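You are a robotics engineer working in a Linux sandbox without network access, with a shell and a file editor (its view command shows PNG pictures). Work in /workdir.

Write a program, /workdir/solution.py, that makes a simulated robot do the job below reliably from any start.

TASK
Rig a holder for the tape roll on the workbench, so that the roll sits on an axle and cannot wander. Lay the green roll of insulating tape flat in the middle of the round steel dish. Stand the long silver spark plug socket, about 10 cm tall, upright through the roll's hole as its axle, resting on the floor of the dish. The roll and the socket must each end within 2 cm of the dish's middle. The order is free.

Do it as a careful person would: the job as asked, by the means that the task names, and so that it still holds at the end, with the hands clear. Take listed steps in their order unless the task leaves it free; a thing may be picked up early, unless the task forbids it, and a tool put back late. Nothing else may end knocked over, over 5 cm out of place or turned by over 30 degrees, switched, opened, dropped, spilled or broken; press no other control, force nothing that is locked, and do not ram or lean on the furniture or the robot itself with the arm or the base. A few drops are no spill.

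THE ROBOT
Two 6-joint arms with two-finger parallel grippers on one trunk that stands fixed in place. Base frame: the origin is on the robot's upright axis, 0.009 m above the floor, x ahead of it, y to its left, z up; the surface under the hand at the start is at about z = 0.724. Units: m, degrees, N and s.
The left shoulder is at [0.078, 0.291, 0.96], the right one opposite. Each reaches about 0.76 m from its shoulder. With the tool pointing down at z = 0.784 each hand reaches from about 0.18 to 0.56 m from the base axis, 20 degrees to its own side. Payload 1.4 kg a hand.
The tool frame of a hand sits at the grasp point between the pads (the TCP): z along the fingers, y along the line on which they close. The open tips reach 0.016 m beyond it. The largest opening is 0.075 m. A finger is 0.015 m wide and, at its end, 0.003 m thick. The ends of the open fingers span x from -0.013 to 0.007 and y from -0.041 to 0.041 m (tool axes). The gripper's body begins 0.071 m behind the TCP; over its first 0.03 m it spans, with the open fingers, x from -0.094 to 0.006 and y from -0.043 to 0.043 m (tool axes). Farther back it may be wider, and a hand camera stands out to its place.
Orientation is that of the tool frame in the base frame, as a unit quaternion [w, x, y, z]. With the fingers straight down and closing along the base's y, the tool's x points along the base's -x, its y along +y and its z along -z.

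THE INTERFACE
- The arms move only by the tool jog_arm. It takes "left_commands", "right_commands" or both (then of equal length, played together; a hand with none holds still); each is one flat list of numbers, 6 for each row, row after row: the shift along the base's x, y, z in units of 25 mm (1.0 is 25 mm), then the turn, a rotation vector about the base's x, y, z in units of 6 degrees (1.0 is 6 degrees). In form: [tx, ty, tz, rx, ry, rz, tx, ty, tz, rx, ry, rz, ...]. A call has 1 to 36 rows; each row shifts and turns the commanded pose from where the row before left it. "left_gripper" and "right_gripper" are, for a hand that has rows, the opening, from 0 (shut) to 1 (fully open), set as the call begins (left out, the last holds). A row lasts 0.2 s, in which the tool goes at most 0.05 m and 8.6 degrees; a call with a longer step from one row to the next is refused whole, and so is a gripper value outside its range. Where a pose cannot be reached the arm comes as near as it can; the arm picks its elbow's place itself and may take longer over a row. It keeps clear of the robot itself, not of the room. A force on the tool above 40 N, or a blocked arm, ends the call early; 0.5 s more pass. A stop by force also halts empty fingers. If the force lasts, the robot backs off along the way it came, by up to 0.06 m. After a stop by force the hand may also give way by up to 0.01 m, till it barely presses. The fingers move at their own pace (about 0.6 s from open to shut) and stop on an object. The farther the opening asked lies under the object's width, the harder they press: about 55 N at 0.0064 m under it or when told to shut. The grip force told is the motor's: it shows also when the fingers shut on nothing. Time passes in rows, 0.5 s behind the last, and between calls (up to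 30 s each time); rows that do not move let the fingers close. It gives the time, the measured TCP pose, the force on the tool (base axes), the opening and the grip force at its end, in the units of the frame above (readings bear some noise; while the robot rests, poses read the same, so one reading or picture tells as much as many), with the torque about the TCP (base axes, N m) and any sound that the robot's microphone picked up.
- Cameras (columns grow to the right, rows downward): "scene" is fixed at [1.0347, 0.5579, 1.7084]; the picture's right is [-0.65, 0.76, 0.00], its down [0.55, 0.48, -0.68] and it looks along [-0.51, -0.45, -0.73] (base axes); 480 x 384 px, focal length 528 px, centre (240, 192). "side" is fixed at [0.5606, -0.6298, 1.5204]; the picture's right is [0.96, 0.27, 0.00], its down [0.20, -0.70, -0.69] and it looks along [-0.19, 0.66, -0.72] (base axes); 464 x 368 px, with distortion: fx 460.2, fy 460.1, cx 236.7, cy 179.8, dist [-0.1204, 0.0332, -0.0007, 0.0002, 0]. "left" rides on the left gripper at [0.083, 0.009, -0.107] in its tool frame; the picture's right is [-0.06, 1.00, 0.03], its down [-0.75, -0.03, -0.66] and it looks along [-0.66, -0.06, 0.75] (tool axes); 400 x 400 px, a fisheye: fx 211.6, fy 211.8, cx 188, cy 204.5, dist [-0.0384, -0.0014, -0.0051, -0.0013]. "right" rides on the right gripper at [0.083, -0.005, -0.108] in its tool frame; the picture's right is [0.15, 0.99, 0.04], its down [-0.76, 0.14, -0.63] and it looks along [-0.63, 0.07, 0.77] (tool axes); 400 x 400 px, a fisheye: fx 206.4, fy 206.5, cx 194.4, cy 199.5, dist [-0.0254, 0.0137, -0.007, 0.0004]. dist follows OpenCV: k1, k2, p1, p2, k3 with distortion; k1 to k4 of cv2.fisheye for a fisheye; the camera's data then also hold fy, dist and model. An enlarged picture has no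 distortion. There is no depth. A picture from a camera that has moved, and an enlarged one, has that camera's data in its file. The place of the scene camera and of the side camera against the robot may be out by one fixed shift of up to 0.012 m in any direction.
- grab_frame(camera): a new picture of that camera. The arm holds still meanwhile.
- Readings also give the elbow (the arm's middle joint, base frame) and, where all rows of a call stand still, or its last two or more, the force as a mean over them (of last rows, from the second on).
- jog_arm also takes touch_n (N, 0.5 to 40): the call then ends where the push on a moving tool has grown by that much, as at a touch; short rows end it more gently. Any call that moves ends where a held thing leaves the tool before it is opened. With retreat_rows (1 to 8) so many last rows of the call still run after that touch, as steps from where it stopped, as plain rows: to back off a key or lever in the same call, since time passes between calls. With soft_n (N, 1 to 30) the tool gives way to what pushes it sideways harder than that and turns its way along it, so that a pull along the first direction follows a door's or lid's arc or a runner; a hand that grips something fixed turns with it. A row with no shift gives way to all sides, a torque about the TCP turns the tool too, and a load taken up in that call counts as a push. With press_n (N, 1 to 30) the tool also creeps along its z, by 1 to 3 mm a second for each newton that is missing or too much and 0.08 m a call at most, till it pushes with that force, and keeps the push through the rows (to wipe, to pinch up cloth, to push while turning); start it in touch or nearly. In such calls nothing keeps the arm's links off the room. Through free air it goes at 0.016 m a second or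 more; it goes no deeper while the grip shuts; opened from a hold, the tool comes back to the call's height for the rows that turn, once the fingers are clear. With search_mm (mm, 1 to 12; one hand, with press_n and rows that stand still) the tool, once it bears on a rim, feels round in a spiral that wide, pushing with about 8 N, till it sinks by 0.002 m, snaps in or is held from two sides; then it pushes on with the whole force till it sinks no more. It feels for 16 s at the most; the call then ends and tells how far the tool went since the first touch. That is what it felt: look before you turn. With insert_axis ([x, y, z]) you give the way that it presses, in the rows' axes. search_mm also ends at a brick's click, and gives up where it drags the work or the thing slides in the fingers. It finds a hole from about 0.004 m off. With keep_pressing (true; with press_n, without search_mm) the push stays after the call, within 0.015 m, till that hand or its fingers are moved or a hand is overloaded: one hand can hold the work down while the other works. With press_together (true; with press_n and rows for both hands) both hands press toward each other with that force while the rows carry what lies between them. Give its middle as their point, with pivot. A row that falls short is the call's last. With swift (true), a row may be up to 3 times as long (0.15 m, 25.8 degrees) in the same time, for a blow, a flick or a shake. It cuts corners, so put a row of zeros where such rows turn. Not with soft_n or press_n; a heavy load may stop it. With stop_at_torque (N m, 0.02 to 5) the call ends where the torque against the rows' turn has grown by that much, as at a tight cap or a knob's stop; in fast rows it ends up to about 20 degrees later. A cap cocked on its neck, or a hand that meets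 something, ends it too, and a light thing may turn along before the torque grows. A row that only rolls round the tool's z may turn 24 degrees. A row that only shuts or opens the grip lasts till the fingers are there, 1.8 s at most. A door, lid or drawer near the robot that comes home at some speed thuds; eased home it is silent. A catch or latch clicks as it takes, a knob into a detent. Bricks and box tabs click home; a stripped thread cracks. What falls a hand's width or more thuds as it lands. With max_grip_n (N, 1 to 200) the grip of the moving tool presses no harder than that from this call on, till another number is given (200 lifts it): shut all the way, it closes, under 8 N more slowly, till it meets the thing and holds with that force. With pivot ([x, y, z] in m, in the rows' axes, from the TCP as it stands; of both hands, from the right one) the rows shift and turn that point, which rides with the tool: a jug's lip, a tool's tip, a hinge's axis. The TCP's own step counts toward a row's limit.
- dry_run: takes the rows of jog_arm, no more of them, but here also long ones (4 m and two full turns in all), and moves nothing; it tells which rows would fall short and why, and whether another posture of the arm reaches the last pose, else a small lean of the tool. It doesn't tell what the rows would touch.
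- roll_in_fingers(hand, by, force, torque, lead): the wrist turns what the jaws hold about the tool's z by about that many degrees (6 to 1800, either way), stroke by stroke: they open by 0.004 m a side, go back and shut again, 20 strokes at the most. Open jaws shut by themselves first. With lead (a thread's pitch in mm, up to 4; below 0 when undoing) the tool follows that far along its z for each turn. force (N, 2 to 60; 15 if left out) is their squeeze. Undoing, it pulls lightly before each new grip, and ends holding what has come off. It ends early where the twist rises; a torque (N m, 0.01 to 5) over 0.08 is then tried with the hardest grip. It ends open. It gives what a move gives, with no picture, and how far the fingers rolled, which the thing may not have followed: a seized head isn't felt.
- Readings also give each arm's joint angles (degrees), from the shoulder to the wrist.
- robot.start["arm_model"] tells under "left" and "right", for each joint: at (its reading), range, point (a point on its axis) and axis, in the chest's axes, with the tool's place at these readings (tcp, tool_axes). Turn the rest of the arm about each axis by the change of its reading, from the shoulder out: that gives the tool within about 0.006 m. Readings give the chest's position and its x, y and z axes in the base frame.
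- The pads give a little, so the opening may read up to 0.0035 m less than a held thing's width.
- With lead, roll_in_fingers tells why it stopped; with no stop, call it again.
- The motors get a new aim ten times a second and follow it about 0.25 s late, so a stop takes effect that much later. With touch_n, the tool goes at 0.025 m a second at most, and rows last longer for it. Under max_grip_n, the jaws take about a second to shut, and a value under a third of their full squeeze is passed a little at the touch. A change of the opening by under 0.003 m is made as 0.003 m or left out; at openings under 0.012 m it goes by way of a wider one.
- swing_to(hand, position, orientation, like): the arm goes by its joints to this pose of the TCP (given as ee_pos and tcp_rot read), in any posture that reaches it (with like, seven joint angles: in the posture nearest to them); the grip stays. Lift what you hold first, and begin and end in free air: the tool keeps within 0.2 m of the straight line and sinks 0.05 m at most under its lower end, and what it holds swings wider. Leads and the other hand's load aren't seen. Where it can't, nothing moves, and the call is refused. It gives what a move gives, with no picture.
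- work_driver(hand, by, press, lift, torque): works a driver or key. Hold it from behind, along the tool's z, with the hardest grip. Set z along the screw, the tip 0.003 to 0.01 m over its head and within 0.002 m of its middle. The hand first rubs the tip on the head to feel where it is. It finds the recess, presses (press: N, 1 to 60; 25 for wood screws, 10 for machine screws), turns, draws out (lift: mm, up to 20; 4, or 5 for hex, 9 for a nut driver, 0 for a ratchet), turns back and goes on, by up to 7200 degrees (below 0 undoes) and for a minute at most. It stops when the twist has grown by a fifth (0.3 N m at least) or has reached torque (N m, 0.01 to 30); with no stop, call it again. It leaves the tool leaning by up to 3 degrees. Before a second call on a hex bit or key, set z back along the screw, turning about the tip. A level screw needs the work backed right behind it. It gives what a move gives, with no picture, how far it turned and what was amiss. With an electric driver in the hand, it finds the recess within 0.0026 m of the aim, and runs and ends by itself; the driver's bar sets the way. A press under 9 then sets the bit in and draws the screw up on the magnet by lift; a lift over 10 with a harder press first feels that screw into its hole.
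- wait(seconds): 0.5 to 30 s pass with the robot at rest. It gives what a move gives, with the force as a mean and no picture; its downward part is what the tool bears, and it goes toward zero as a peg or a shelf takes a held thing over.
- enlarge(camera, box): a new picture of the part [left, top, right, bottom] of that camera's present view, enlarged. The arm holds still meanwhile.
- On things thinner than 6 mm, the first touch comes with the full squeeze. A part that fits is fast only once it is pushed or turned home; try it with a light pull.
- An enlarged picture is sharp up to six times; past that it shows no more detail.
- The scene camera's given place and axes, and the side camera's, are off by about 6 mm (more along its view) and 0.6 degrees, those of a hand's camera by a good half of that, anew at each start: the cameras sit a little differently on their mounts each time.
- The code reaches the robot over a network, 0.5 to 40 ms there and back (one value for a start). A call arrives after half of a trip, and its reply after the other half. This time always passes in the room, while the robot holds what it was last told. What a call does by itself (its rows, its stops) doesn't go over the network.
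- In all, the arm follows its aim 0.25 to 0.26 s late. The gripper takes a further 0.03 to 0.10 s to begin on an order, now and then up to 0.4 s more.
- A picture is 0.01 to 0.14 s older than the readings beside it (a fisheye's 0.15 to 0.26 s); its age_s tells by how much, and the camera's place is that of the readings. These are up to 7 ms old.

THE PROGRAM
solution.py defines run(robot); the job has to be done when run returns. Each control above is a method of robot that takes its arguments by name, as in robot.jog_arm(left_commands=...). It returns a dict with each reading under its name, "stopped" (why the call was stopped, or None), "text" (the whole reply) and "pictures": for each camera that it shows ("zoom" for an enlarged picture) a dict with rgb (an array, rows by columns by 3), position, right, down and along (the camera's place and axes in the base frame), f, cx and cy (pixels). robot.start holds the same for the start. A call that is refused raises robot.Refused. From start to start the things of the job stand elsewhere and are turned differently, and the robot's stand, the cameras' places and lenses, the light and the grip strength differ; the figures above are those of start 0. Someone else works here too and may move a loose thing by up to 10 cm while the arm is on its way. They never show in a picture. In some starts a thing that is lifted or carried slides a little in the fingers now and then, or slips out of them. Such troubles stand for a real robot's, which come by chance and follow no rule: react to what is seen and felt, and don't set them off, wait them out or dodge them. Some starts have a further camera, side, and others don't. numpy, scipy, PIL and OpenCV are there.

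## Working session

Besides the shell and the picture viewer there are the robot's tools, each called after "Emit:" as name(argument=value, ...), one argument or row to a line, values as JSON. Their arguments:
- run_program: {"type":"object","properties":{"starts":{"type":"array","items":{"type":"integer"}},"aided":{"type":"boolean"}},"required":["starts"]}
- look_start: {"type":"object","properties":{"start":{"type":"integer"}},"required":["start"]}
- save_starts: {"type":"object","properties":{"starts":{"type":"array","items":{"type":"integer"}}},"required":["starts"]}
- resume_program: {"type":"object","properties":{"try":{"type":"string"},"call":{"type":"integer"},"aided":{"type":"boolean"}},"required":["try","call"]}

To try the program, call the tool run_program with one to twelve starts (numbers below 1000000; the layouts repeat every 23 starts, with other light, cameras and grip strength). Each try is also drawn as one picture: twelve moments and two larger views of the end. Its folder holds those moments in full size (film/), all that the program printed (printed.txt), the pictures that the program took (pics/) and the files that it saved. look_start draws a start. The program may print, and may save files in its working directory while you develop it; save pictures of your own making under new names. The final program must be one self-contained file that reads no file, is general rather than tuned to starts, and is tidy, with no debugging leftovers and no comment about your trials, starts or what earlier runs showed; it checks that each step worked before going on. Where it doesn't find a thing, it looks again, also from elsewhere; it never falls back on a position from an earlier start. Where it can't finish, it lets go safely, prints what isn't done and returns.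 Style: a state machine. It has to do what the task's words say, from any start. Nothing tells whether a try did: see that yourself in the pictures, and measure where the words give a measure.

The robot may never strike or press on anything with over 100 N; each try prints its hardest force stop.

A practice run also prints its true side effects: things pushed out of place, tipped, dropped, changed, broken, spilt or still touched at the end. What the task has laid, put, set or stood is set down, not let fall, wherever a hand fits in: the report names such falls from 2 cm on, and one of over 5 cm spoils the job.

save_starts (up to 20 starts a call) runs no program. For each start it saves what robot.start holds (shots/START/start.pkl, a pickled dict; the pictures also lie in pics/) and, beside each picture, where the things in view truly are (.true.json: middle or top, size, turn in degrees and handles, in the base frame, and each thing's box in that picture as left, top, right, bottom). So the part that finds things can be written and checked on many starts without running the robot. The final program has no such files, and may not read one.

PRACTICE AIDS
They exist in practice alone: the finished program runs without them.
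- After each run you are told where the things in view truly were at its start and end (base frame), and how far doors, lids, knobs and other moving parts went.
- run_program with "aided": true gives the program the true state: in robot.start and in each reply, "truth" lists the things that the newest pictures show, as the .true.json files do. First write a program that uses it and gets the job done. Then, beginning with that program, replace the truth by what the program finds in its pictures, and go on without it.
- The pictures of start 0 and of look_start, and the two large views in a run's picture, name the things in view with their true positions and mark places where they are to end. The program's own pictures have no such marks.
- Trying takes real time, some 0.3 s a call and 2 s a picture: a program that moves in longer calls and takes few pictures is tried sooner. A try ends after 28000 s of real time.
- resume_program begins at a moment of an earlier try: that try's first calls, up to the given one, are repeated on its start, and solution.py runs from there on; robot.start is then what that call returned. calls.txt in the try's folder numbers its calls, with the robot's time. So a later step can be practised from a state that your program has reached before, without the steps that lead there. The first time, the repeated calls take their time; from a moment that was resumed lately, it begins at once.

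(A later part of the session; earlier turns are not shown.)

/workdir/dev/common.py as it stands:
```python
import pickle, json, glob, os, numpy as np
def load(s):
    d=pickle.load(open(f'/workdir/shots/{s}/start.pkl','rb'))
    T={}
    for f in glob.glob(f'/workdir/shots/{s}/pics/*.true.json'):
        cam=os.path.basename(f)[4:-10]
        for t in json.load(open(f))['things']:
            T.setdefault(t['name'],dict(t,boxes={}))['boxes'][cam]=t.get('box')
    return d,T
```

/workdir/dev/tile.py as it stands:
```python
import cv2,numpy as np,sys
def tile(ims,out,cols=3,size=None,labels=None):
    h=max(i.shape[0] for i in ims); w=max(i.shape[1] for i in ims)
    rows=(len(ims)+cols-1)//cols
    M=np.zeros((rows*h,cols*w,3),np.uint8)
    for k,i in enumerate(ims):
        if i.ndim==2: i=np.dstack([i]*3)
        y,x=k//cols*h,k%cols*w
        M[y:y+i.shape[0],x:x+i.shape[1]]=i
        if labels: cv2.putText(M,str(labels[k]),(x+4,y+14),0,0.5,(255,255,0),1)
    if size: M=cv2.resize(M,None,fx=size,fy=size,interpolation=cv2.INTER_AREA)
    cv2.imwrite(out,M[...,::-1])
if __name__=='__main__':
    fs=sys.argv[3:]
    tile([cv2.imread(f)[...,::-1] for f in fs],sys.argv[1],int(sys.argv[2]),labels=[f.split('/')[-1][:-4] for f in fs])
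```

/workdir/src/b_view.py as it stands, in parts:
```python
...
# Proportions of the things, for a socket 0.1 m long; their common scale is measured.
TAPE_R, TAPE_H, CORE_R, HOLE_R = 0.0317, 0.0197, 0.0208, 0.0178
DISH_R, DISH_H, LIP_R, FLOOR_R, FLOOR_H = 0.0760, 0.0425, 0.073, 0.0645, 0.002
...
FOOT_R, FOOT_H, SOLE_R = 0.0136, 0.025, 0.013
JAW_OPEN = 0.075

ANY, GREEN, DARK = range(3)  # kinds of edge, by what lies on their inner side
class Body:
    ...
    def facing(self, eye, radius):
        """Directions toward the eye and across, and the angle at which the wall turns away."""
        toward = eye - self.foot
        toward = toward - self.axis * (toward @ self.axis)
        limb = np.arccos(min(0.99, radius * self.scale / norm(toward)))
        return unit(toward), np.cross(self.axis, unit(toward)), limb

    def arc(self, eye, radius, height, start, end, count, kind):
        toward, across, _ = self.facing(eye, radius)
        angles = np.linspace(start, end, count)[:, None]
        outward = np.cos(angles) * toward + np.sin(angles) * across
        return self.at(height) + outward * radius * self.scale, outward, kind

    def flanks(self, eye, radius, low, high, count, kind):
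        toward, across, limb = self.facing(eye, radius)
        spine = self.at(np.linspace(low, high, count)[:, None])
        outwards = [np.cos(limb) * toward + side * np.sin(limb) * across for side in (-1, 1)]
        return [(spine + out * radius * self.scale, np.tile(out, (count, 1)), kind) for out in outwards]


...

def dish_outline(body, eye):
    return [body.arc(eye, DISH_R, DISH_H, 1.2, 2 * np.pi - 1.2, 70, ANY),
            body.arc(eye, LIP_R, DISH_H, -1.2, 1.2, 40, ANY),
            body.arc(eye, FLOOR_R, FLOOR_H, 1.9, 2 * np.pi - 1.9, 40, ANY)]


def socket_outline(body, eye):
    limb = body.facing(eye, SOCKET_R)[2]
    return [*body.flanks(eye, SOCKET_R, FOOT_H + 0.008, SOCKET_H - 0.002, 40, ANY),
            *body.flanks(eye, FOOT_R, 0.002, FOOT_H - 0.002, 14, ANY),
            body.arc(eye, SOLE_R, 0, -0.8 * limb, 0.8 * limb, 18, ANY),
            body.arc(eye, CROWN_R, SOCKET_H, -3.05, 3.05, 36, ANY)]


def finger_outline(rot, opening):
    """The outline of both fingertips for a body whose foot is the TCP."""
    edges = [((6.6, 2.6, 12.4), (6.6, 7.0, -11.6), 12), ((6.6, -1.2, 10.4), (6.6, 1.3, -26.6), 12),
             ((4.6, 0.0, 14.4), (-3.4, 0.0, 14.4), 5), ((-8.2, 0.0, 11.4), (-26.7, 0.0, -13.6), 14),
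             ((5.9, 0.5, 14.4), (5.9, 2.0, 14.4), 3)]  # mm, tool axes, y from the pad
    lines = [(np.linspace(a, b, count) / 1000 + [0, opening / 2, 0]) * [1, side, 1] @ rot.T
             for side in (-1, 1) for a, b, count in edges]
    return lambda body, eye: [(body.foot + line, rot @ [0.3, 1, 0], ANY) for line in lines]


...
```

View /workdir/dev/t.png

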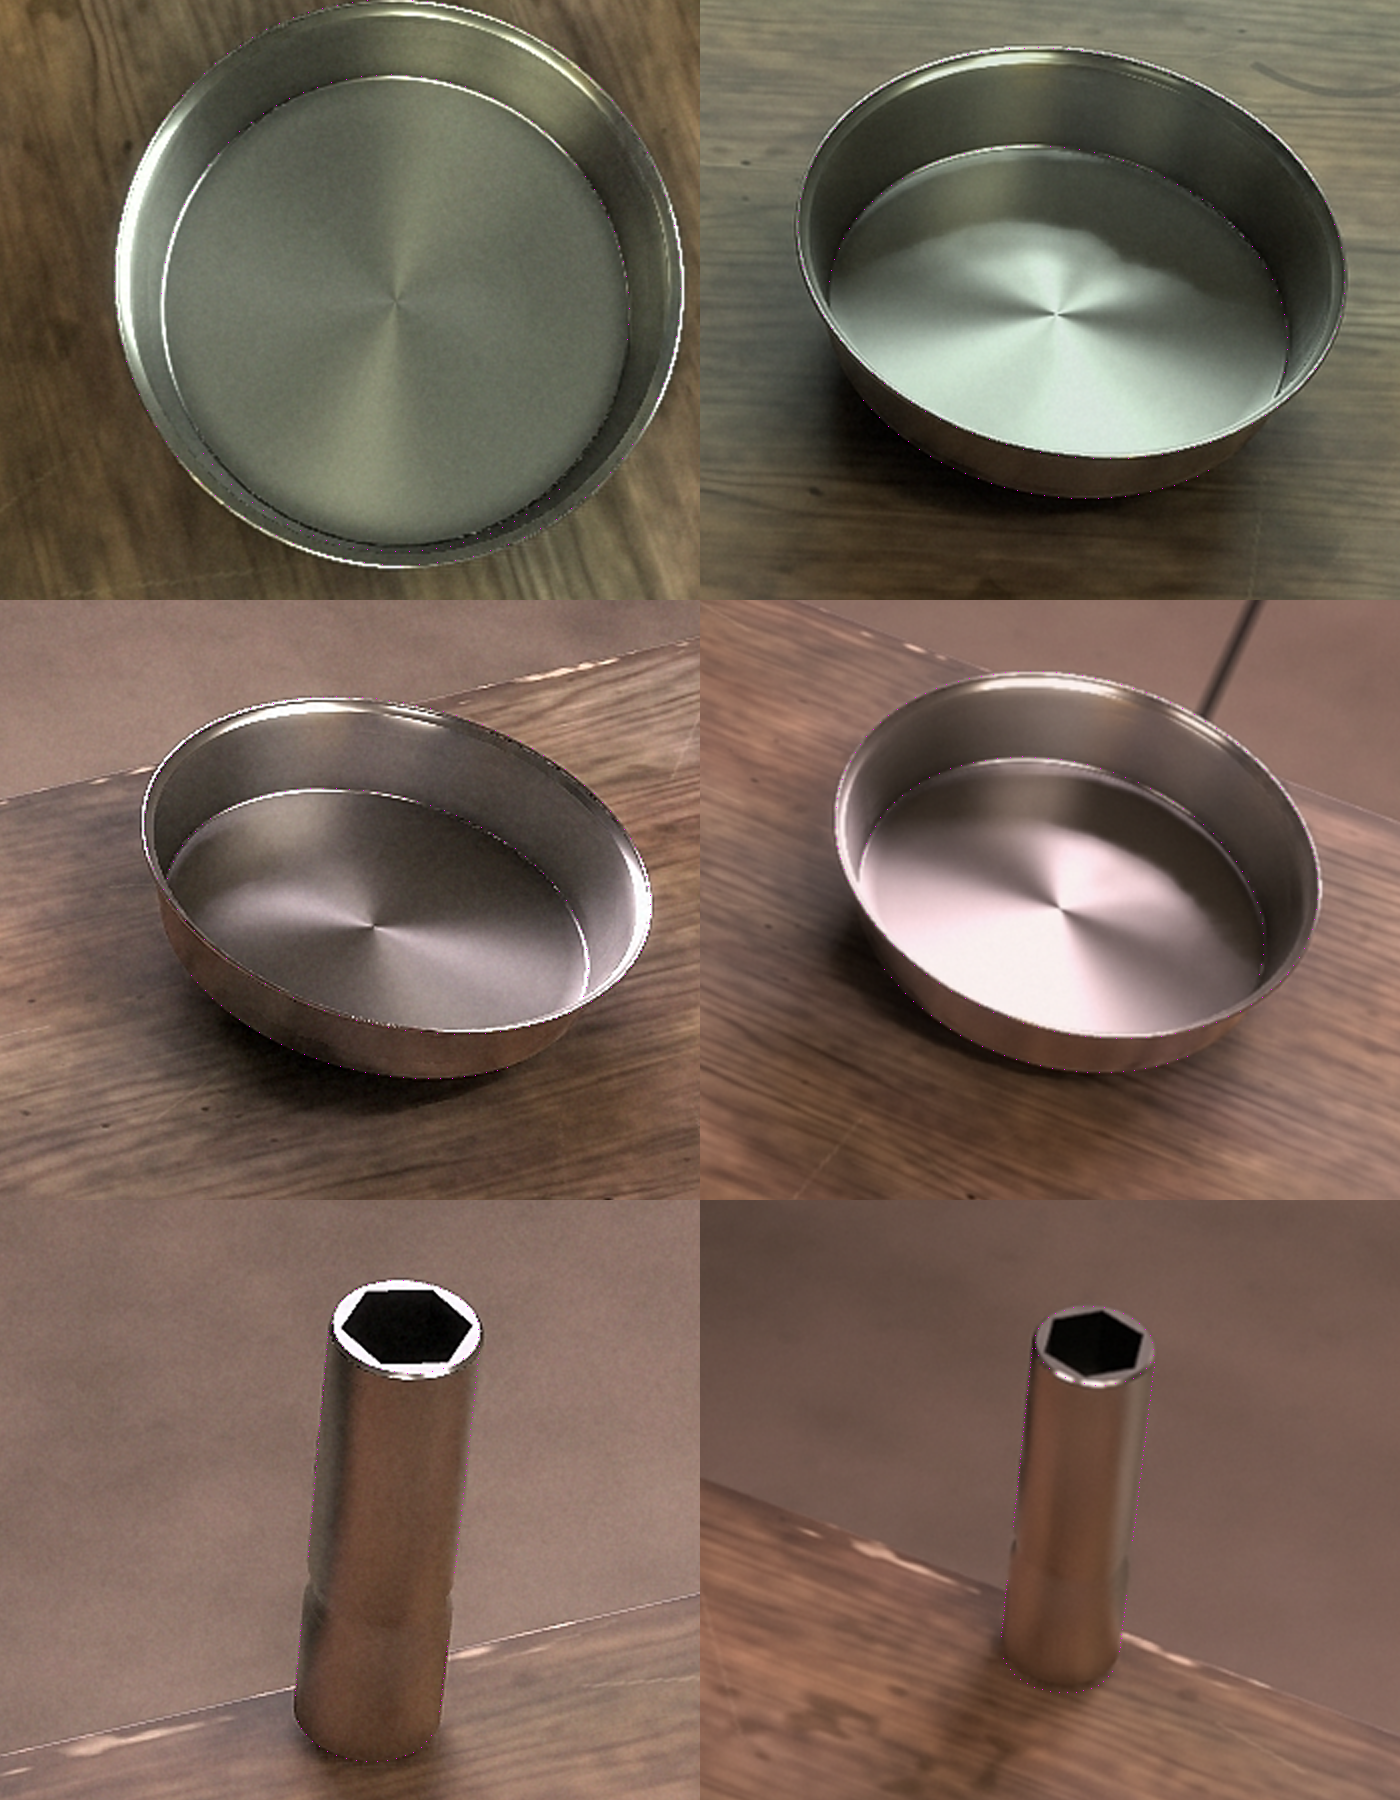

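```bash
cd /workdir && python - <<'E'
import re
p='src/b_view.py'; s=open(p).read()
a=s.index('TAPE_R, TAPE_H'); b=s.index('JAW_OPEN')
s=s[:a]+'''TAPE_R, TAPE_H, CORE_R, HOLE_R = 0.0317, 0.0195, 0.0209, 0.01765
DISH_R, DISH_H, FLOOR_R, FLOOR_H, SEAT_H = 0.076, 0.043, 0.0649, 0.0122, 0.014
SOCKET_R, SOCKET_H, END_R = 0.0143, 0.1, 0.0138
'''+s[b:]
a=s.index('def dish_outline'); b=s.index('def finger_outline')
s=s[:a]+'''def dish_outline(body, eye):
    return [body.arc(eye, DISH_R, DISH_H, -3.1, 3.1, 120, ANY),
            body.arc(eye, FLOOR_R, FLOOR_H, 1.5, 2 * np.pi - 1.5, 60, ANY)]


def socket_outline(body, eye):
    limb = body.facing(eye, SOCKET_R)[2]
    return [*body.flanks(eye, SOCKET_R, 0.003, SOCKET_H - 0.003, 50, ANY),
            body.arc(eye, END_R, 0, -0.8 * limb, 0.8 * limb, 20, ANY),
            body.arc(eye, END_R, SOCKET_H, -3.05, 3.05, 50, ANY)]


'''+s[b:]
open(p,'w').write(s)
E
cat > dev/k1.py <<'E'
import sys; sys.path.insert(0,'/workdir/dev')
from lib import *
for s in (0,12):
    d,T=load(s)
    for side in('left','right')[:2 if s==0 else 1]:
        print(side,d['arm_model'][side])
E
python dev/k1.py; cat dev/kin.py | head -30; cat runs/009_start12/log.txt | cut -c1-200 | head -120
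```

```text
left {'at': [27.86, 9.92, 0.0, 91.35, 78.18, 90.23, 27.8], 'range': [[-148.0, 173.0], [-88.0, 118.0], [0.0, 0.0], [2.0, 175.0], [-88.0, 88.0], [2.0, 178.0], [-118.0, 118.0]], 'point': [[0.06, 0.3, -0.0409], [0.0777, 0.2906, 0.0], [0.0777, 0.2906, 0.0], [0.1179, 0.2694, 0.2601], [0.3407, 0.1516, 0.271], [0.3762, 0.1329, 0.1973], [0.3417, 0.1513, 0.1617]], 'axis': [[0.0, 0.0, -1.0], [0.4673, 0.8841, 0.0], [0.0, 0.0, 0.0], [0.4673, 0.8841, 0.0], [0.4673, 0.8841, 0.0], [0.8841, -0.4673, 0.0094], [-0.0102, 0.0009, 0.9999]], 'slides': [False, False, False, False, False, False, False], 'tcp': [0.299, 0.1512, 0.0302], 'tool_axes': [[-0.9999, 0.001, -0.0102], [0.001, 1.0, -0.0009], [0.0102, -0.0009, -0.9999]]}
right {'at': [-32.82, 4.95, 0.0, 91.07, 83.64, 90.54, -32.66], 'range': [[-148.0, 173.0], [-88.0, 118.0], [0.0, 0.0], [2.0, 175.0], [-88.0, 88.0], [2.0, 178.0], [-118.0, 118.0]], 'point': [[0.06, -0.3, -0.0409], [0.0768, -0.3108, 0.0], [0.0768, -0.3108, 0.0], [0.096, -0.3232, 0.263], [0.306, -0.4586, 0.297], [0.3395, -0.4803, 0.2232], [0.3063, -0.4593, 0.1877]], 'axis': [[0.0, 0.0, 1.0], [0.542, 0.8403, 0.0], [0.0, 0.0, 0.0], [0.542, 0.8403, 0.0], [0.542, 0.8403, 0.0], [-0.8403, 0.542, -0.006], [-0.0001, -0.0111, -0.9999]], 'slides': [False, False, False, False, False, False, False], 'tcp': [0.2623, -0.4606, 0.0567], 'tool_axes': [[-1.0, 0.0029, 0.0], [0.0029, 0.9999, -0.0111], [-0.0001, -0.0111, -0.9999]]}
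left {'at': [-0.29, 26.38, 0.0, 92.67, 61.69, 90.25, -0.35], 'range': [[-148.0, 173.0], [-88.0, 118.0], [0.0, 0.0], [2.0, 175.0], [-88.0, 88.0], [2.0, 178.0], [-118.0, 118.0]], 'point': [[0.06, 0.3, -0.0409], [0.08, 0.3001, 0.0], [0.08, 0.3001, 0.0], [0.1973, 0.3007, 0.2365], [0.4406, 0.3019, 0.17], [0.4791, 0.3021, 0.0955], [0.4392, 0.302, 0.0607]], 'axis': [[0.0, 0.0, -1.0], [-0.005, 1.0, 0.0], [0.0, 0.0, 0.0], [-0.005, 1.0, 0.0], [-0.005, 1.0, 0.0], [0.9999, 0.005, -0.0128], [0.0129, -0.0043, 0.9999]], 'slides': [False, False, False, False, False, False, False], 'tcp': [0.3935, 0.3027, -0.0697], 'tool_axes': [[-0.9999, 0.0012, 0.0129], [0.0012, 1.0, 0.0043], [-0.0129, 0.0043, -0.9999]]}
import numpy as np
from scipy.spatial.transform import Rotation as Rot
def rotvec(v):
    a=np.linalg.norm(v)
    if a<1e-12: return np.eye(3)
    k=v/a; K=np.array([[0,-k[2],k[1]],[k[2],0,-k[0]],[-k[1],k[0],0]])
    return np.eye(3)+np.sin(a)*K+(1-np.cos(a))*K@K
class Arm:
    def __init__(s,start,side):
        m=start['arm_model'][side]; keep=[0,1,3,4,5,6]
        c=np.array(start['chest position'])
        s.at=np.radians(m['at'])[keep]; s.rng=np.radians(m['range'])[keep]
        s.pt=np.array(m['point'])[keep]+c; s.ax=np.array(m['axis'])[keep]; s.ax/=np.linalg.norm(s.ax,axis=1)[:,None]
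        s.tcp=np.array(m['tcp'])+c; s.R0=np.array(m['tool_axes']).T
    def fk(s,q):
        R=np.eye(3); t=np.zeros(3); P=[];A=[]
        for i in range(6):
            p=R@s.pt[i]+t; a=R@s.ax[i]; P.append(p);A.append(a)
            D=rotvec(a*(q[i]-s.at[i])); R=D@R; t=D@(t-p)+p
        return R@s.tcp+t,R@s.R0,np.array(P),np.array(A)
    def ik(s,p,R,q0=None,margin=3):
        q=s.at.copy() if q0 is None else q0.copy(); m=np.radians(margin)
        for it in range(80):
            t,Rt,P,A=s.fk(q)
            e=np.r_[p-t,0.2*Rot.from_matrix(R@Rt.T).as_rotvec()]
            if np.linalg.norm(e)<1e-4: break
            J=np.vstack([np.cross(A,t-P).T,0.2*A.T])
            dq=J.T@np.linalg.solve(J@J.T+1e-4*np.eye(6),e)
            q=np.clip(q+dq*min(1,0.4/np.abs(dq).max()),s.rng[:,0]+m,s.rng[:,1]-m)
        return q,np.linalg.norm(e)
   mv [ 0.397 -0.302  0.998] [-0.9 -0.4  4.6] [ 0.  -0.2  0. ] [-3.4, -0.7, -2.2] 0.075
   mv [ 0.27  -0.47   1.078] [ 0.6  0.9 -7. ] [0.2 0.8 0.1] [3.7, -0.5, 1.2] 0.075
left 30
   mv [0.393 0.303 0.998] [0.2 0.8 1.1] [0.  0.3 0.2] [-3.1, -1.1, -3.1] 0.075
   mv [0.544 0.054 0.978] [-1.1 -1.6  0. ] [-0.4  0.6  0.4] [-12.6, 6.6, -6.2] 0.075
tape_high [0.543  0.0524 0.9783] 0.075 {'tape': ([0.544, 0.054, 0.828], 0), 'dish': ([0.485, 0.489, 0.841], 0), 'sock': ([0.536, 0.271, 0.87], 0)}
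   tape fit 0.8709010527309191 [ 1.1228 -2.3233] [-0.3317  7.1762  0.7768]
   mv [0.544 0.061 0.878] [-0.9 -1.2  6.4] [-0.2 -0.9 -0.3] [7.9, -3.7, 1.8] 0.075
tape_low [0.5428 0.0615 0.8835] 0.075 {'tape': ([0.544, 0.117, 0.828], 0), 'dish': ([0.485, 0.489, 0.841], 0), 'sock': ([0.536, 0.271, 0.87], 0)}
   tape fit 0.9322141451483238 [ 0.3426 -0.6263] [ 5.7856  5.2864 -2.8253]
   mv [0.544 0.061 0.978] [ -9.5   5.7 -22.9] [2.1 3.7 0. ] [-6.8, 2.3, -2.3] 0.075
   mv [0.544 0.117 0.978] [1.5 0.8 0.2] [ 0.2 -0.5  0. ] [1.7, -1.7, 0.2] 0.075
tape_high [0.5454 0.1178 0.9782] 0.075 {'tape': ([0.544, 0.117, 0.828], 0), 'dish': ([0.485, 0.489, 0.841], 0), 'sock': ([0.536, 0.271, 0.87], 0)}
   tape fit 0.8706803251063356 [0.0906 0.5109] [ 2.6741  6.0332 -1.4471]
   mv [0.547 0.123 0.876] [ 0.3 -3.7 12.5] [-0.3 -1.1 -0.1] [1.5, -1.3, 2.8] 0.075
tape_low [0.5469 0.1193 0.8886] 0.075 {'tape': ([0.544, 0.117, 0.828], 0), 'dish': ([0.485, 0.489, 0.841], 0), 'sock': ([0.536, 0.271, 0.87], 0)}
   tape fit 0.9543415526715383 [ 0.2271 -0.1769] [ 3.2402  6.1046 -3.2235]
   mv [0.547 0.123 0.859] [-2.1 -0.4 -8.7] [ 0.1  1.2 -0.2] [0.8, -2.1, 2.7] 0.075
   mv [0.547 0.123 0.859] [-0.2  0.9 -8.9] [ 0.1  0.7 -0.1] [6.2, -2.4, -0.3] 0.075
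   mv [0.547 0.123 0.859] [-0.3 -0.2  0.8] [ 0.2 -0.2  0. ] [9.5, -2.9, -1.1] 0.075
   mv [0.547 0.123 0.852] [ 0.2 -0.2  3.2] [-0.4 -0.3 -0. ] [-4.1, 1.3, 0.9] 0.075
   mv [0.547 0.123 0.847] [-0.6  1.4 -1.3] [ 0. -0. -0.] [-4.6, 2.2, 1.7] 0.075
   mv [0.547 0.123 0.838] [-1.3  1.1 -1.6] [0.3 0.5 0. ] [-0.2, -0.3, 1.3] 0.075
   mv [0.547 0.123 0.828] [ 1.9 -0.   0.6] [ 0. -0. -0.] [0.3, -0.1, 4.1] 0.075
   mv [0.547 0.123 0.822] [ 1.4 -1.2  6.6] [-0.4 -0.3 -0.1] [4.9, -0.2, 5.8] 0.075
   mv [0.547 0.123 0.822] [ 1.5 -0.8  6.2] [-0.3 -0.3 -0.1] [-1.5, 1.0, 10.1] 0.075
tape_down [0.5487 0.1223 0.8286] 0.075 {'tape': ([0.544, 0.117, 0.828], 0), 'dish': ([0.485, 0.489, 0.841], 0), 'sock': ([0.536, 0.271, 0.87], 0)}
   height [ 0.0015 -0.0008  0.0142]
   mv [0.549 0.122 0.831] [ 0.  -0.1 -1.9] [-0.2 -0.2 -0.1] [-5.6, 1.9, 5.9] 0.075
tape_grip [0.5492 0.1221 0.8289] 0.0641 {'tape': ([0.545, 0.118, 0.828], 0), 'dish': ([0.485, 0.489, 0.841], 0), 'sock': ([0.536, 0.271, 0.87], 0)}
   tape fit 0.7971818057916527 [-0.0459 -0.104 ] [ 2.9969  4.7984 -4.7759]
   mv [0.549 0.122 0.968] [ -8.4   5.8 -22.8] [1.4 2.1 0.5] [-2.5, 0.5, -3.1] 0.0641
   mv [0.485 0.489 0.968] [ 1.5 -0.7 10.8] [ 1.5 -1.3  0. ] [-4.8, -3.1, -3.0] 0.0641
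dish_high [0.4868 0.4885 0.9795] 0.0641 {'tape': ([0.486, 0.491, 0.978], 1), 'dish': ([0.485, 0.489, 0.841], 0), 'sock': ([0.536, 0.271, 0.87], 0)}
   mv [0.486 0.486 0.918] [ 0.9  2.  -3.1] [-0.3  0.2  0.2] [-4.9, -2.0, -0.8] 0.0641
   mv [0.486 0.486 0.918] [ 1.2  0.1 -4.1] [-0.2  0.3 -0.1] [0.8, 1.3, -1.6] 0.0641
   mv [0.486 0.486 0.918] [ 0.8 -0.7  1.7] [ 0.  -0.3 -0.1] [0.4, 1.0, -0.6] 0.0641
dish_low [0.4865 0.4861 0.9198] 0.0641 {'tape': ([0.485, 0.491, 0.918], 1), 'dish': ([0.485, 0.489, 0.841], 0), 'sock': ([0.536, 0.271, 0.87], 0)}
   mv [0.486 0.486 0.912] [ 0.2 -0.8  4.9] [-0.  -0.2 -0. ] [-1.0, 0.8, 1.4] 0.0641
   mv [0.486 0.486 0.909] [-1.8 -0.9 -3.5] [-0.3  0.3  0.1] [0.7, 0.2, 1.6] 0.0641
   mv [0.486 0.486 0.897] [-0.2  0.1 -0.2] [-0.2  0.2  0. ] [0.2, 0.1, 2.1] 0.0641
   mv [0.486 0.486 0.889] [-1.9  0.1 -2. ] [0.  0.  0.1] [-5.2, -2.0, 0.7] 0.0641
   mv [0.486 0.486 0.879] [ 0.7  0.  -0.9] [ 0.1 -0.3 -0. ] [-0.2, 0.6, 1.8] 0.0641
   mv [0.486 0.486 0.87 ] [-0.2 -0.1 -0.1] [-0.1  0.3 -0. ] [0.1, -0.4, 1.4] 0.0641
   mv [0.486 0.486 0.862] [ 0.9  0.1 -0.2] [-0.1  0.3 -0. ] [-0.5, 2.1, 2.0] 0.0641
   mv [0.486 0.486 0.854] [-0.7  0.1 -1. ] [-0.  0. -0.] [-3.6, -0.3, 2.3] 0.0641
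   mv [0.486 0.486 0.845] [0.7 0.9 4.2] [-0.  -0.2 -0. ] [-1.8, -0.8, 4.8] 0.0641
   mv [0.486 0.486 0.841] [2.  0.8 5.7] [ 0.6 -0.6 -0.1] [2.7, 0.8, 7.4] 0.0643
   mv [0.486 0.486 0.839] [4.7 2.4 7. ] [ 1.1 -1.4  0.1] [-1.2, -1.2, 7.9] 0.0641
   mv [0.486 0.486 0.838] [3.9 3.8 7.8] [ 0.9 -1.5  0.2] [-1.7, -1.1, 9.7] 0.0641
   mv [0.486 0.486 0.838] [4.8 3.6 7.4] [ 0.8 -1.4  0.1] [-6.0, -2.9, 10.8] 0.0641
dish_down [0.4906 0.4901 0.845 ] 0.0641 {'tape': ([0.49, 0.494, 0.843], 0), 'dish': ([0.485, 0.489, 0.841], 0), 'sock': ([0.536, 0.271, 0.87], 0)}
   mv [0.491 0.489 0.968] [-16.6 -11.6 -32.7] [-2.7  4.9 -0.2] [-0.4, -1.1, -2.5] 0.075
placed [0.4743 0.4773 0.9353] 0.075 {'tape': ([0.49, 0.493, 0.843], 0), 'dish': ([0.485, 0.489, 0.841], 0), 'sock': ([0.536, 0.271, 0.87], 0)}
   tape fit 0.10628523162389586 [-0.4368 -1.4464] [28.689  47.1273 -4.8964]
   mv [ 0.271 -0.469  1.071] [0.  0.  0.1] [0. 0. 0.] [1.0, 0.2, -2.2] 0.075
   mv [ 0.27  -0.47   1.078] [-1.4  0.2  3.1] [-0.2 -0.6 -0.2] [0.9, 1.0, -2.5] 0.075
left 35
   mv [0.474 0.477 0.998] [-0.1 -1.3  4.5] [-0.  -0.2 -0.1] [-6.1, -1.9, -3.2] 0.075
   mv [0.536 0.271 1.012] [-3.   2.3  0.6] [-0.2 -0.1  0.1] [-7.1, 1.6, -4.5] 0.075
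sock_high [0.533  0.2735 1.0127] 0.075 {'tape': ([0.49, 0.493, 0.843], 0), 'dish': ([0.485, 0.489, 0.841], 0), 'sock': ([0.536, 0.271, 0.87], 0)}
   mv [0.536 0.271 0.972] [ 2.7 -1.7  4.1] [-0.3 -1.1 -0.3] [-4.0, 1.4, -0.3] 0.075
sock_low [0.5387 0.2693 0.9762] 0.075 {'tape': ([0.49, 0.493, 0.843], 0), 'dish': ([0.485, 0.489, 0.841], 0), 'sock': ([0.536, 0.271, 0.87], 0)}
   mv [0.537 0.268 0.968] [ 1.4 -0.6 -6.4] [0.2 0.7 0.1] [-0.7, 1.1, 2.8] 0.075
   mv [0.537 0.268 0.954] [-1.3 -0.2 -5.1] [0.1 0.9 0.1] [4.8, -0.6, 1.0] 0.075
   mv [0.537 0.268 0.941] [ 0.5 -0.7  1.1] [ 0.  -0.5  0. ] [7.7, -0.5, 1.5] 0.075
   mv [0.537 0.268 0.934] [-0.1 -1.1 -0.3] [-0.  -0.1 -0.1] [2.8, 0.7, 1.7] 0.075
   mv [0.537 0.268 0.926] [-0.6 -0.1  0.4] [-0.2 -0.  -0. ] [3.4, -1.0, 1.7] 0.075
   mv [0.537 0.268 0.918] [-1.2  0.7 -1.7] [-0.   0.8 -0.1] [-2.4, -0.2, 0.5] 0.075
   mv [0.537 0.268 0.908] [ 1.2 -0.5  1.2] [ 0.1 -0.3 -0.1] [-1.4, 0.1, 1.0] 0.075
   mv [0.537 0.268 0.902] [-0.5  0.  -1.8] [ 0.  -0.3  0. ] [-0.4, 0.3, 2.2] 0.075
sock_down [0.5363 0.2685 0.9002] 0.075 {'tape': ([0.49, 0.493, 0.843], 0), 'dish': ([0.485, 0.489, 0.841], 0), 'sock': ([0.536, 0.271, 0.87], 0)}
sock_grip [0.5368 0.27   0.9   ] 0.0265 {'tape': ([0.49, 0.493, 0.843], 0), 'dish': ([0.485, 0.489, 0.841], 0), 'sock': ([0.536, 0.268, 0.87], 0)}
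   mv [0.537 0.27  0.982] [ -7.2  -0.1 -14.4] [ 0.1  3.2 -0.1] [-4.5, -0.3, -6.4] 0.0265
   mv [0.49  0.493 0.982] [-2.1 -3.9  8.3] [ 0.7 -1.  -0.4] [-6.1, -2.1, -4.8] 0.0265
ins_high [0.4879 0.4891 0.9904] 0.0265 {'tape': ([0.49, 0.493, 0.843], 0), 'dish': ([0.485, 0.489, 0.841], 0), 'sock': ([0.489, 0.492, 0.959], 1)}
   mv [0.489 0.49  0.967] [ 1.5  0.1 -0.2] [-0.1  0.1  0. ] [0.8, -0.2, 1.5] 0.0265
   mv [0.489 0.49  0.967] [ 1.3  0.4 -0.2] [-0.1  0.1  0.2] [3.1, 2.6, -0.5] 0.0265
   mv [0.489 0.49  0.967] [-0.3 -0.4 -4.8] [-0.2  0.4  0.2] [5.5, 1.7, -0.7] 0.0265
   mv [0.489 0.49  0.967] [-2.8 -1.2 -2.4] [-0.3  0.6  0.1] [-0.1, -0.4, -3.9] 0.0265
   mv [0.489 0.49  0.967] [1.2 0.3 2.6] [-0.1 -0.3 -0. ] [-3.5, -1.1, -5.1] 0.0265
   mv [0.489 0.49  0.967] [1.  1.  1.6] [ 0.1 -0.5  0. ] [1.2, -0.2, -1.6] 0.0265
ins_low [0.4899 0.491  0.9691] 0.0265 {'tape': ([0.49, 0.493, 0.843], 0), 'dish': ([0.485, 0.489, 0.841], 0), 'sock': ([0.491, 0.494, 0.938], 1)}
   mv [0.489 0.49  0.95 ] [-1.8  0.9  0.2] [0.2 0.1 0.1] [-3.2, -1.7, -1.9] 0.0265
   mv [0.489 0.49  0.95 ] [-1.   0.9 -2.5] [-0.   0.3  0.2] [-0.1, -0.4, -2.1] 0.0265
   mv [0.489 0.49  0.95 ] [2.  0.7 0.6] [ 0.2 -0.2 -0.3] [2.1, 0.1, -1.4] 0.0265
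   mv [0.489 0.49  0.95 ] [-0.2 -1.  -0.5] [-0.2  0.3  0.3] [6.5, 3.2, -0.9] 0.0265
ins_low [0.4887 0.4891 0.9495] 0.0265 {'tape': ([0.49, 0.493, 0.843], 0), 'dish': ([0.485, 0.489, 0.841], 0), 'sock': ([0.488, 0.494, 0.916], 1)}
   mv [0.491 0.488 0.95 ] [-0.6  0.9  0. ] [-0.2 -0.1  0.1] [3.5, 2.8, -0.4] 0.0265
   mv [0.491 0.488 0.942] [-0.7 -0.2 -1.6] [ 0.2 -0.   0.1] [3.7, 3.3, 1.2] 0.0265
   mv [0.491 0.488 0.932] [-0.9 -1.2  0. ] [-0.1 -0.1 -0.1] [-0.3, 0.2, -0.2] 0.0265
   mv [0.491 0.488 0.924] [-0.9 -0.6 -0.9] [-0.3  0.5  0. ] [-1.4, 0.3, 0.3] 0.0265
   mv [0.491 0.488 0.915] [2.5 1.1 3. ] [ 0.4 -0.8 -0. ] [-2.4, -0.2, 0.6] 0.0265
   mv [0.491 0.488 0.91 ] [4.1 2.  7.8] [ 0.7 -1.5  0. ] [3.6, 1.6, 5.1] 0.0265
   mv [0.491 0.488 0.91 ] [4.1 1.8 7.5] [ 0.6 -1.5  0. ] [-1.2, 0.4, 5.4] 0.0265
ins_down [0.4948 0.4896 0.9173] 0.0265 {'tape': ([0.492, 0.494, 0.843], 0), 'dish': ([0.485, 0.489, 0.841], 0), 'sock': ([0.496, 0.495, 0.885], 2)}
   mv [0.494 0.489 1.018] [-2.5 -1.8 -3.6] [ 0.1  0.3 -0. ] [0.2, 0.9, -2.3] 0.0496
end [0.4913 0.4875 1.0142] 0.0496 {'tape': ([0.493, 0.494, 0.843], 0), 'dish': ([0.485, 0.489, 0.841], 0), 'sock': ([0.497, 0.495, 0.885], 0)}
```

```bash
cd /workdir && ls runs/009_start12 && sed -n 14,30p runs/009_start12/calls.txt | cut -c1-420; cat dev/explib.py | head -60; ls runs/00[345]*
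```

```text
calls.txt
film
film.png
log.pkl
log.txt
pics
printed.txt
solution.py
14 5.1 s jog_arm
15 6.4 s jog_arm
16 9.0 s jog_arm
17 10.0 s wait
18 10.0 s grab_frame
19 11.4 s jog_arm
20 12.5 s wait
21 12.5 s grab_frame
22 13.5 s wait
23 13.5 s enlarge
24 14.8 s jog_arm
25 15.7 s jog_arm
26 16.7 s wait
27 16.7 s grab_frame
28 18.1 s jog_arm
29 19.2 s wait
30 19.2 s grab_frame
import numpy as np
from scipy.spatial.transform import Rotation as Rot
def rotvec(v):
    a=np.linalg.norm(v)
    if a<1e-12: return np.eye(3)
    k=v/a; K=np.array([[0,-k[2],k[1]],[k[2],0,-k[0]],[-k[1],k[0],0]])
    return np.eye(3)+np.sin(a)*K+(1-np.cos(a))*K@K
class Arm:
    def __init__(s,start,side):
        m=start['arm_model'][side]; keep=[0,1,3,4,5,6]
        c=np.array(start['chest position'])
        s.at=np.radians(m['at'])[keep]; s.rng=np.radians(m['range'])[keep]
        s.pt=np.array(m['point'])[keep]+c; s.ax=np.array(m['axis'])[keep]; s.ax/=np.linalg.norm(s.ax,axis=1)[:,None]
        s.tcp=np.array(m['tcp'])+c; s.R0=np.array(m['tool_axes']).T
    def fk(s,q):
        R=np.eye(3); t=np.zeros(3); P=[];A=[]
        for i in range(6):
            p=R@s.pt[i]+t; a=R@s.ax[i]; P.append(p);A.append(a)
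            D=rotvec(a*(q[i]-s.at[i])); R=D@R; t=D@(t-p)+p
        return R@s.tcp+t,R@s.R0,np.array(P),np.array(A)
    def ik(s,p,R,q0=None,margin=3):
        q=s.at.copy() if q0 is None else q0.copy(); m=np.radians(margin)
        for it in range(80):
            t,Rt,P,A=s.fk(q)
            e=np.r_[p-t,0.2*Rot.from_matrix(R@Rt.T).as_rotvec()]
            if np.linalg.norm(e)<1e-4: break
            J=np.vstack([np.cross(A,t-P).T,0.2*A.T])
            dq=J.T@np.linalg.solve(J@J.T+1e-4*np.eye(6),e)
            q=np.clip(q+dq*min(1,0.4/np.abs(dq).max()),s.rng[:,0]+m,s.rng[:,1]-m)
        return q,np.linalg.norm(e)
DOWN=np.diag([-1.,1,-1])
def pose(yaw,tilt):
    return rotvec(np.array([0,0,np.radians(yaw)]))@rotvec(np.array([0,-np.radians(tilt),0]))@DOWN
import pickle
def quatR(q): return Rot.from_quat([q[1],q[2],q[3],q[0]]).as_matrix()
class H:
    def __init__(s,robot,side):
        s.r=robot; s.side=side; s.last=robot.start; s.cp=s.p.copy(); s.cR=s.R.copy(); s.arm=Arm(robot.start,side)
    @property
    def p(s): return np.array(s.last[s.side+'_ee_pos'])
    @property
    def R(s): return quatR(s.last[s.side+'_tcp_rot'])
    def go(s,p,R,v=0.025,still=0,**kw):
        dp=p-s.cp; dr=np.degrees(Rot.from_matrix(R@s.cR.T).as_rotvec())
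        n=int(max(1,np.ceil(np.linalg.norm(dp)/v),np.ceil(np.linalg.norm(dr)/6)))
        rows=[list(dp/n/0.025)+list(dr/n/6)]*n+[[0]*6]*still
        if 'grip' in kw: kw[s.side+'_gripper']=kw.pop('grip')
        s.last=s.r.jog_arm(**{s.side+'_commands':[float(x) for r in rows for x in r]},**kw)
        s.cp=p.copy(); s.cR=R.copy()
        print('cmd',p.round(4),'err mm',((s.p-p)*1000).round(1),'deg',np.degrees(Rot.from_matrix(s.R@R.T).as_rotvec()).round(1),s.last['stopped'],s.last[s.side+'_contact_force'],s.last[s.side+'_opening'])
def zoom(robot,cam,p,c,half):
    v=np.array(c)-p['position']; z=v@p['along']; x=v@p['right']/z; y=v@p['down']/z
    if p.get('model')=='fisheye':
        r=np.hypot(x,y); k=np.arctan(r)/r; x*=k;y*=k
    u=p['cx']+p['f']*x; w=p['cy']+p['f']*y
    h=max(33,p['f']*half/np.linalg.norm(v)); Hh,W=p['rgb'].shape[:2]
    u=np.clip(u,h,W-h); w=np.clip(w,h,Hh-h)
    return robot.enlarge(camera=cam,box=[int(u-h),int(w-h),int(u+h),int(w+h)])
runs/003_start0:
calls.txt
film
film.png
pics
printed.txt
solution.py
zooms.pkl

runs/004_start17:
calls.txt
film
film.png
log.pkl
pics
printed.txt
solution.py

runs/005_start13:
calls.txt
film
film.png
log.pkl
pics
printed.txt
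solution.py
```

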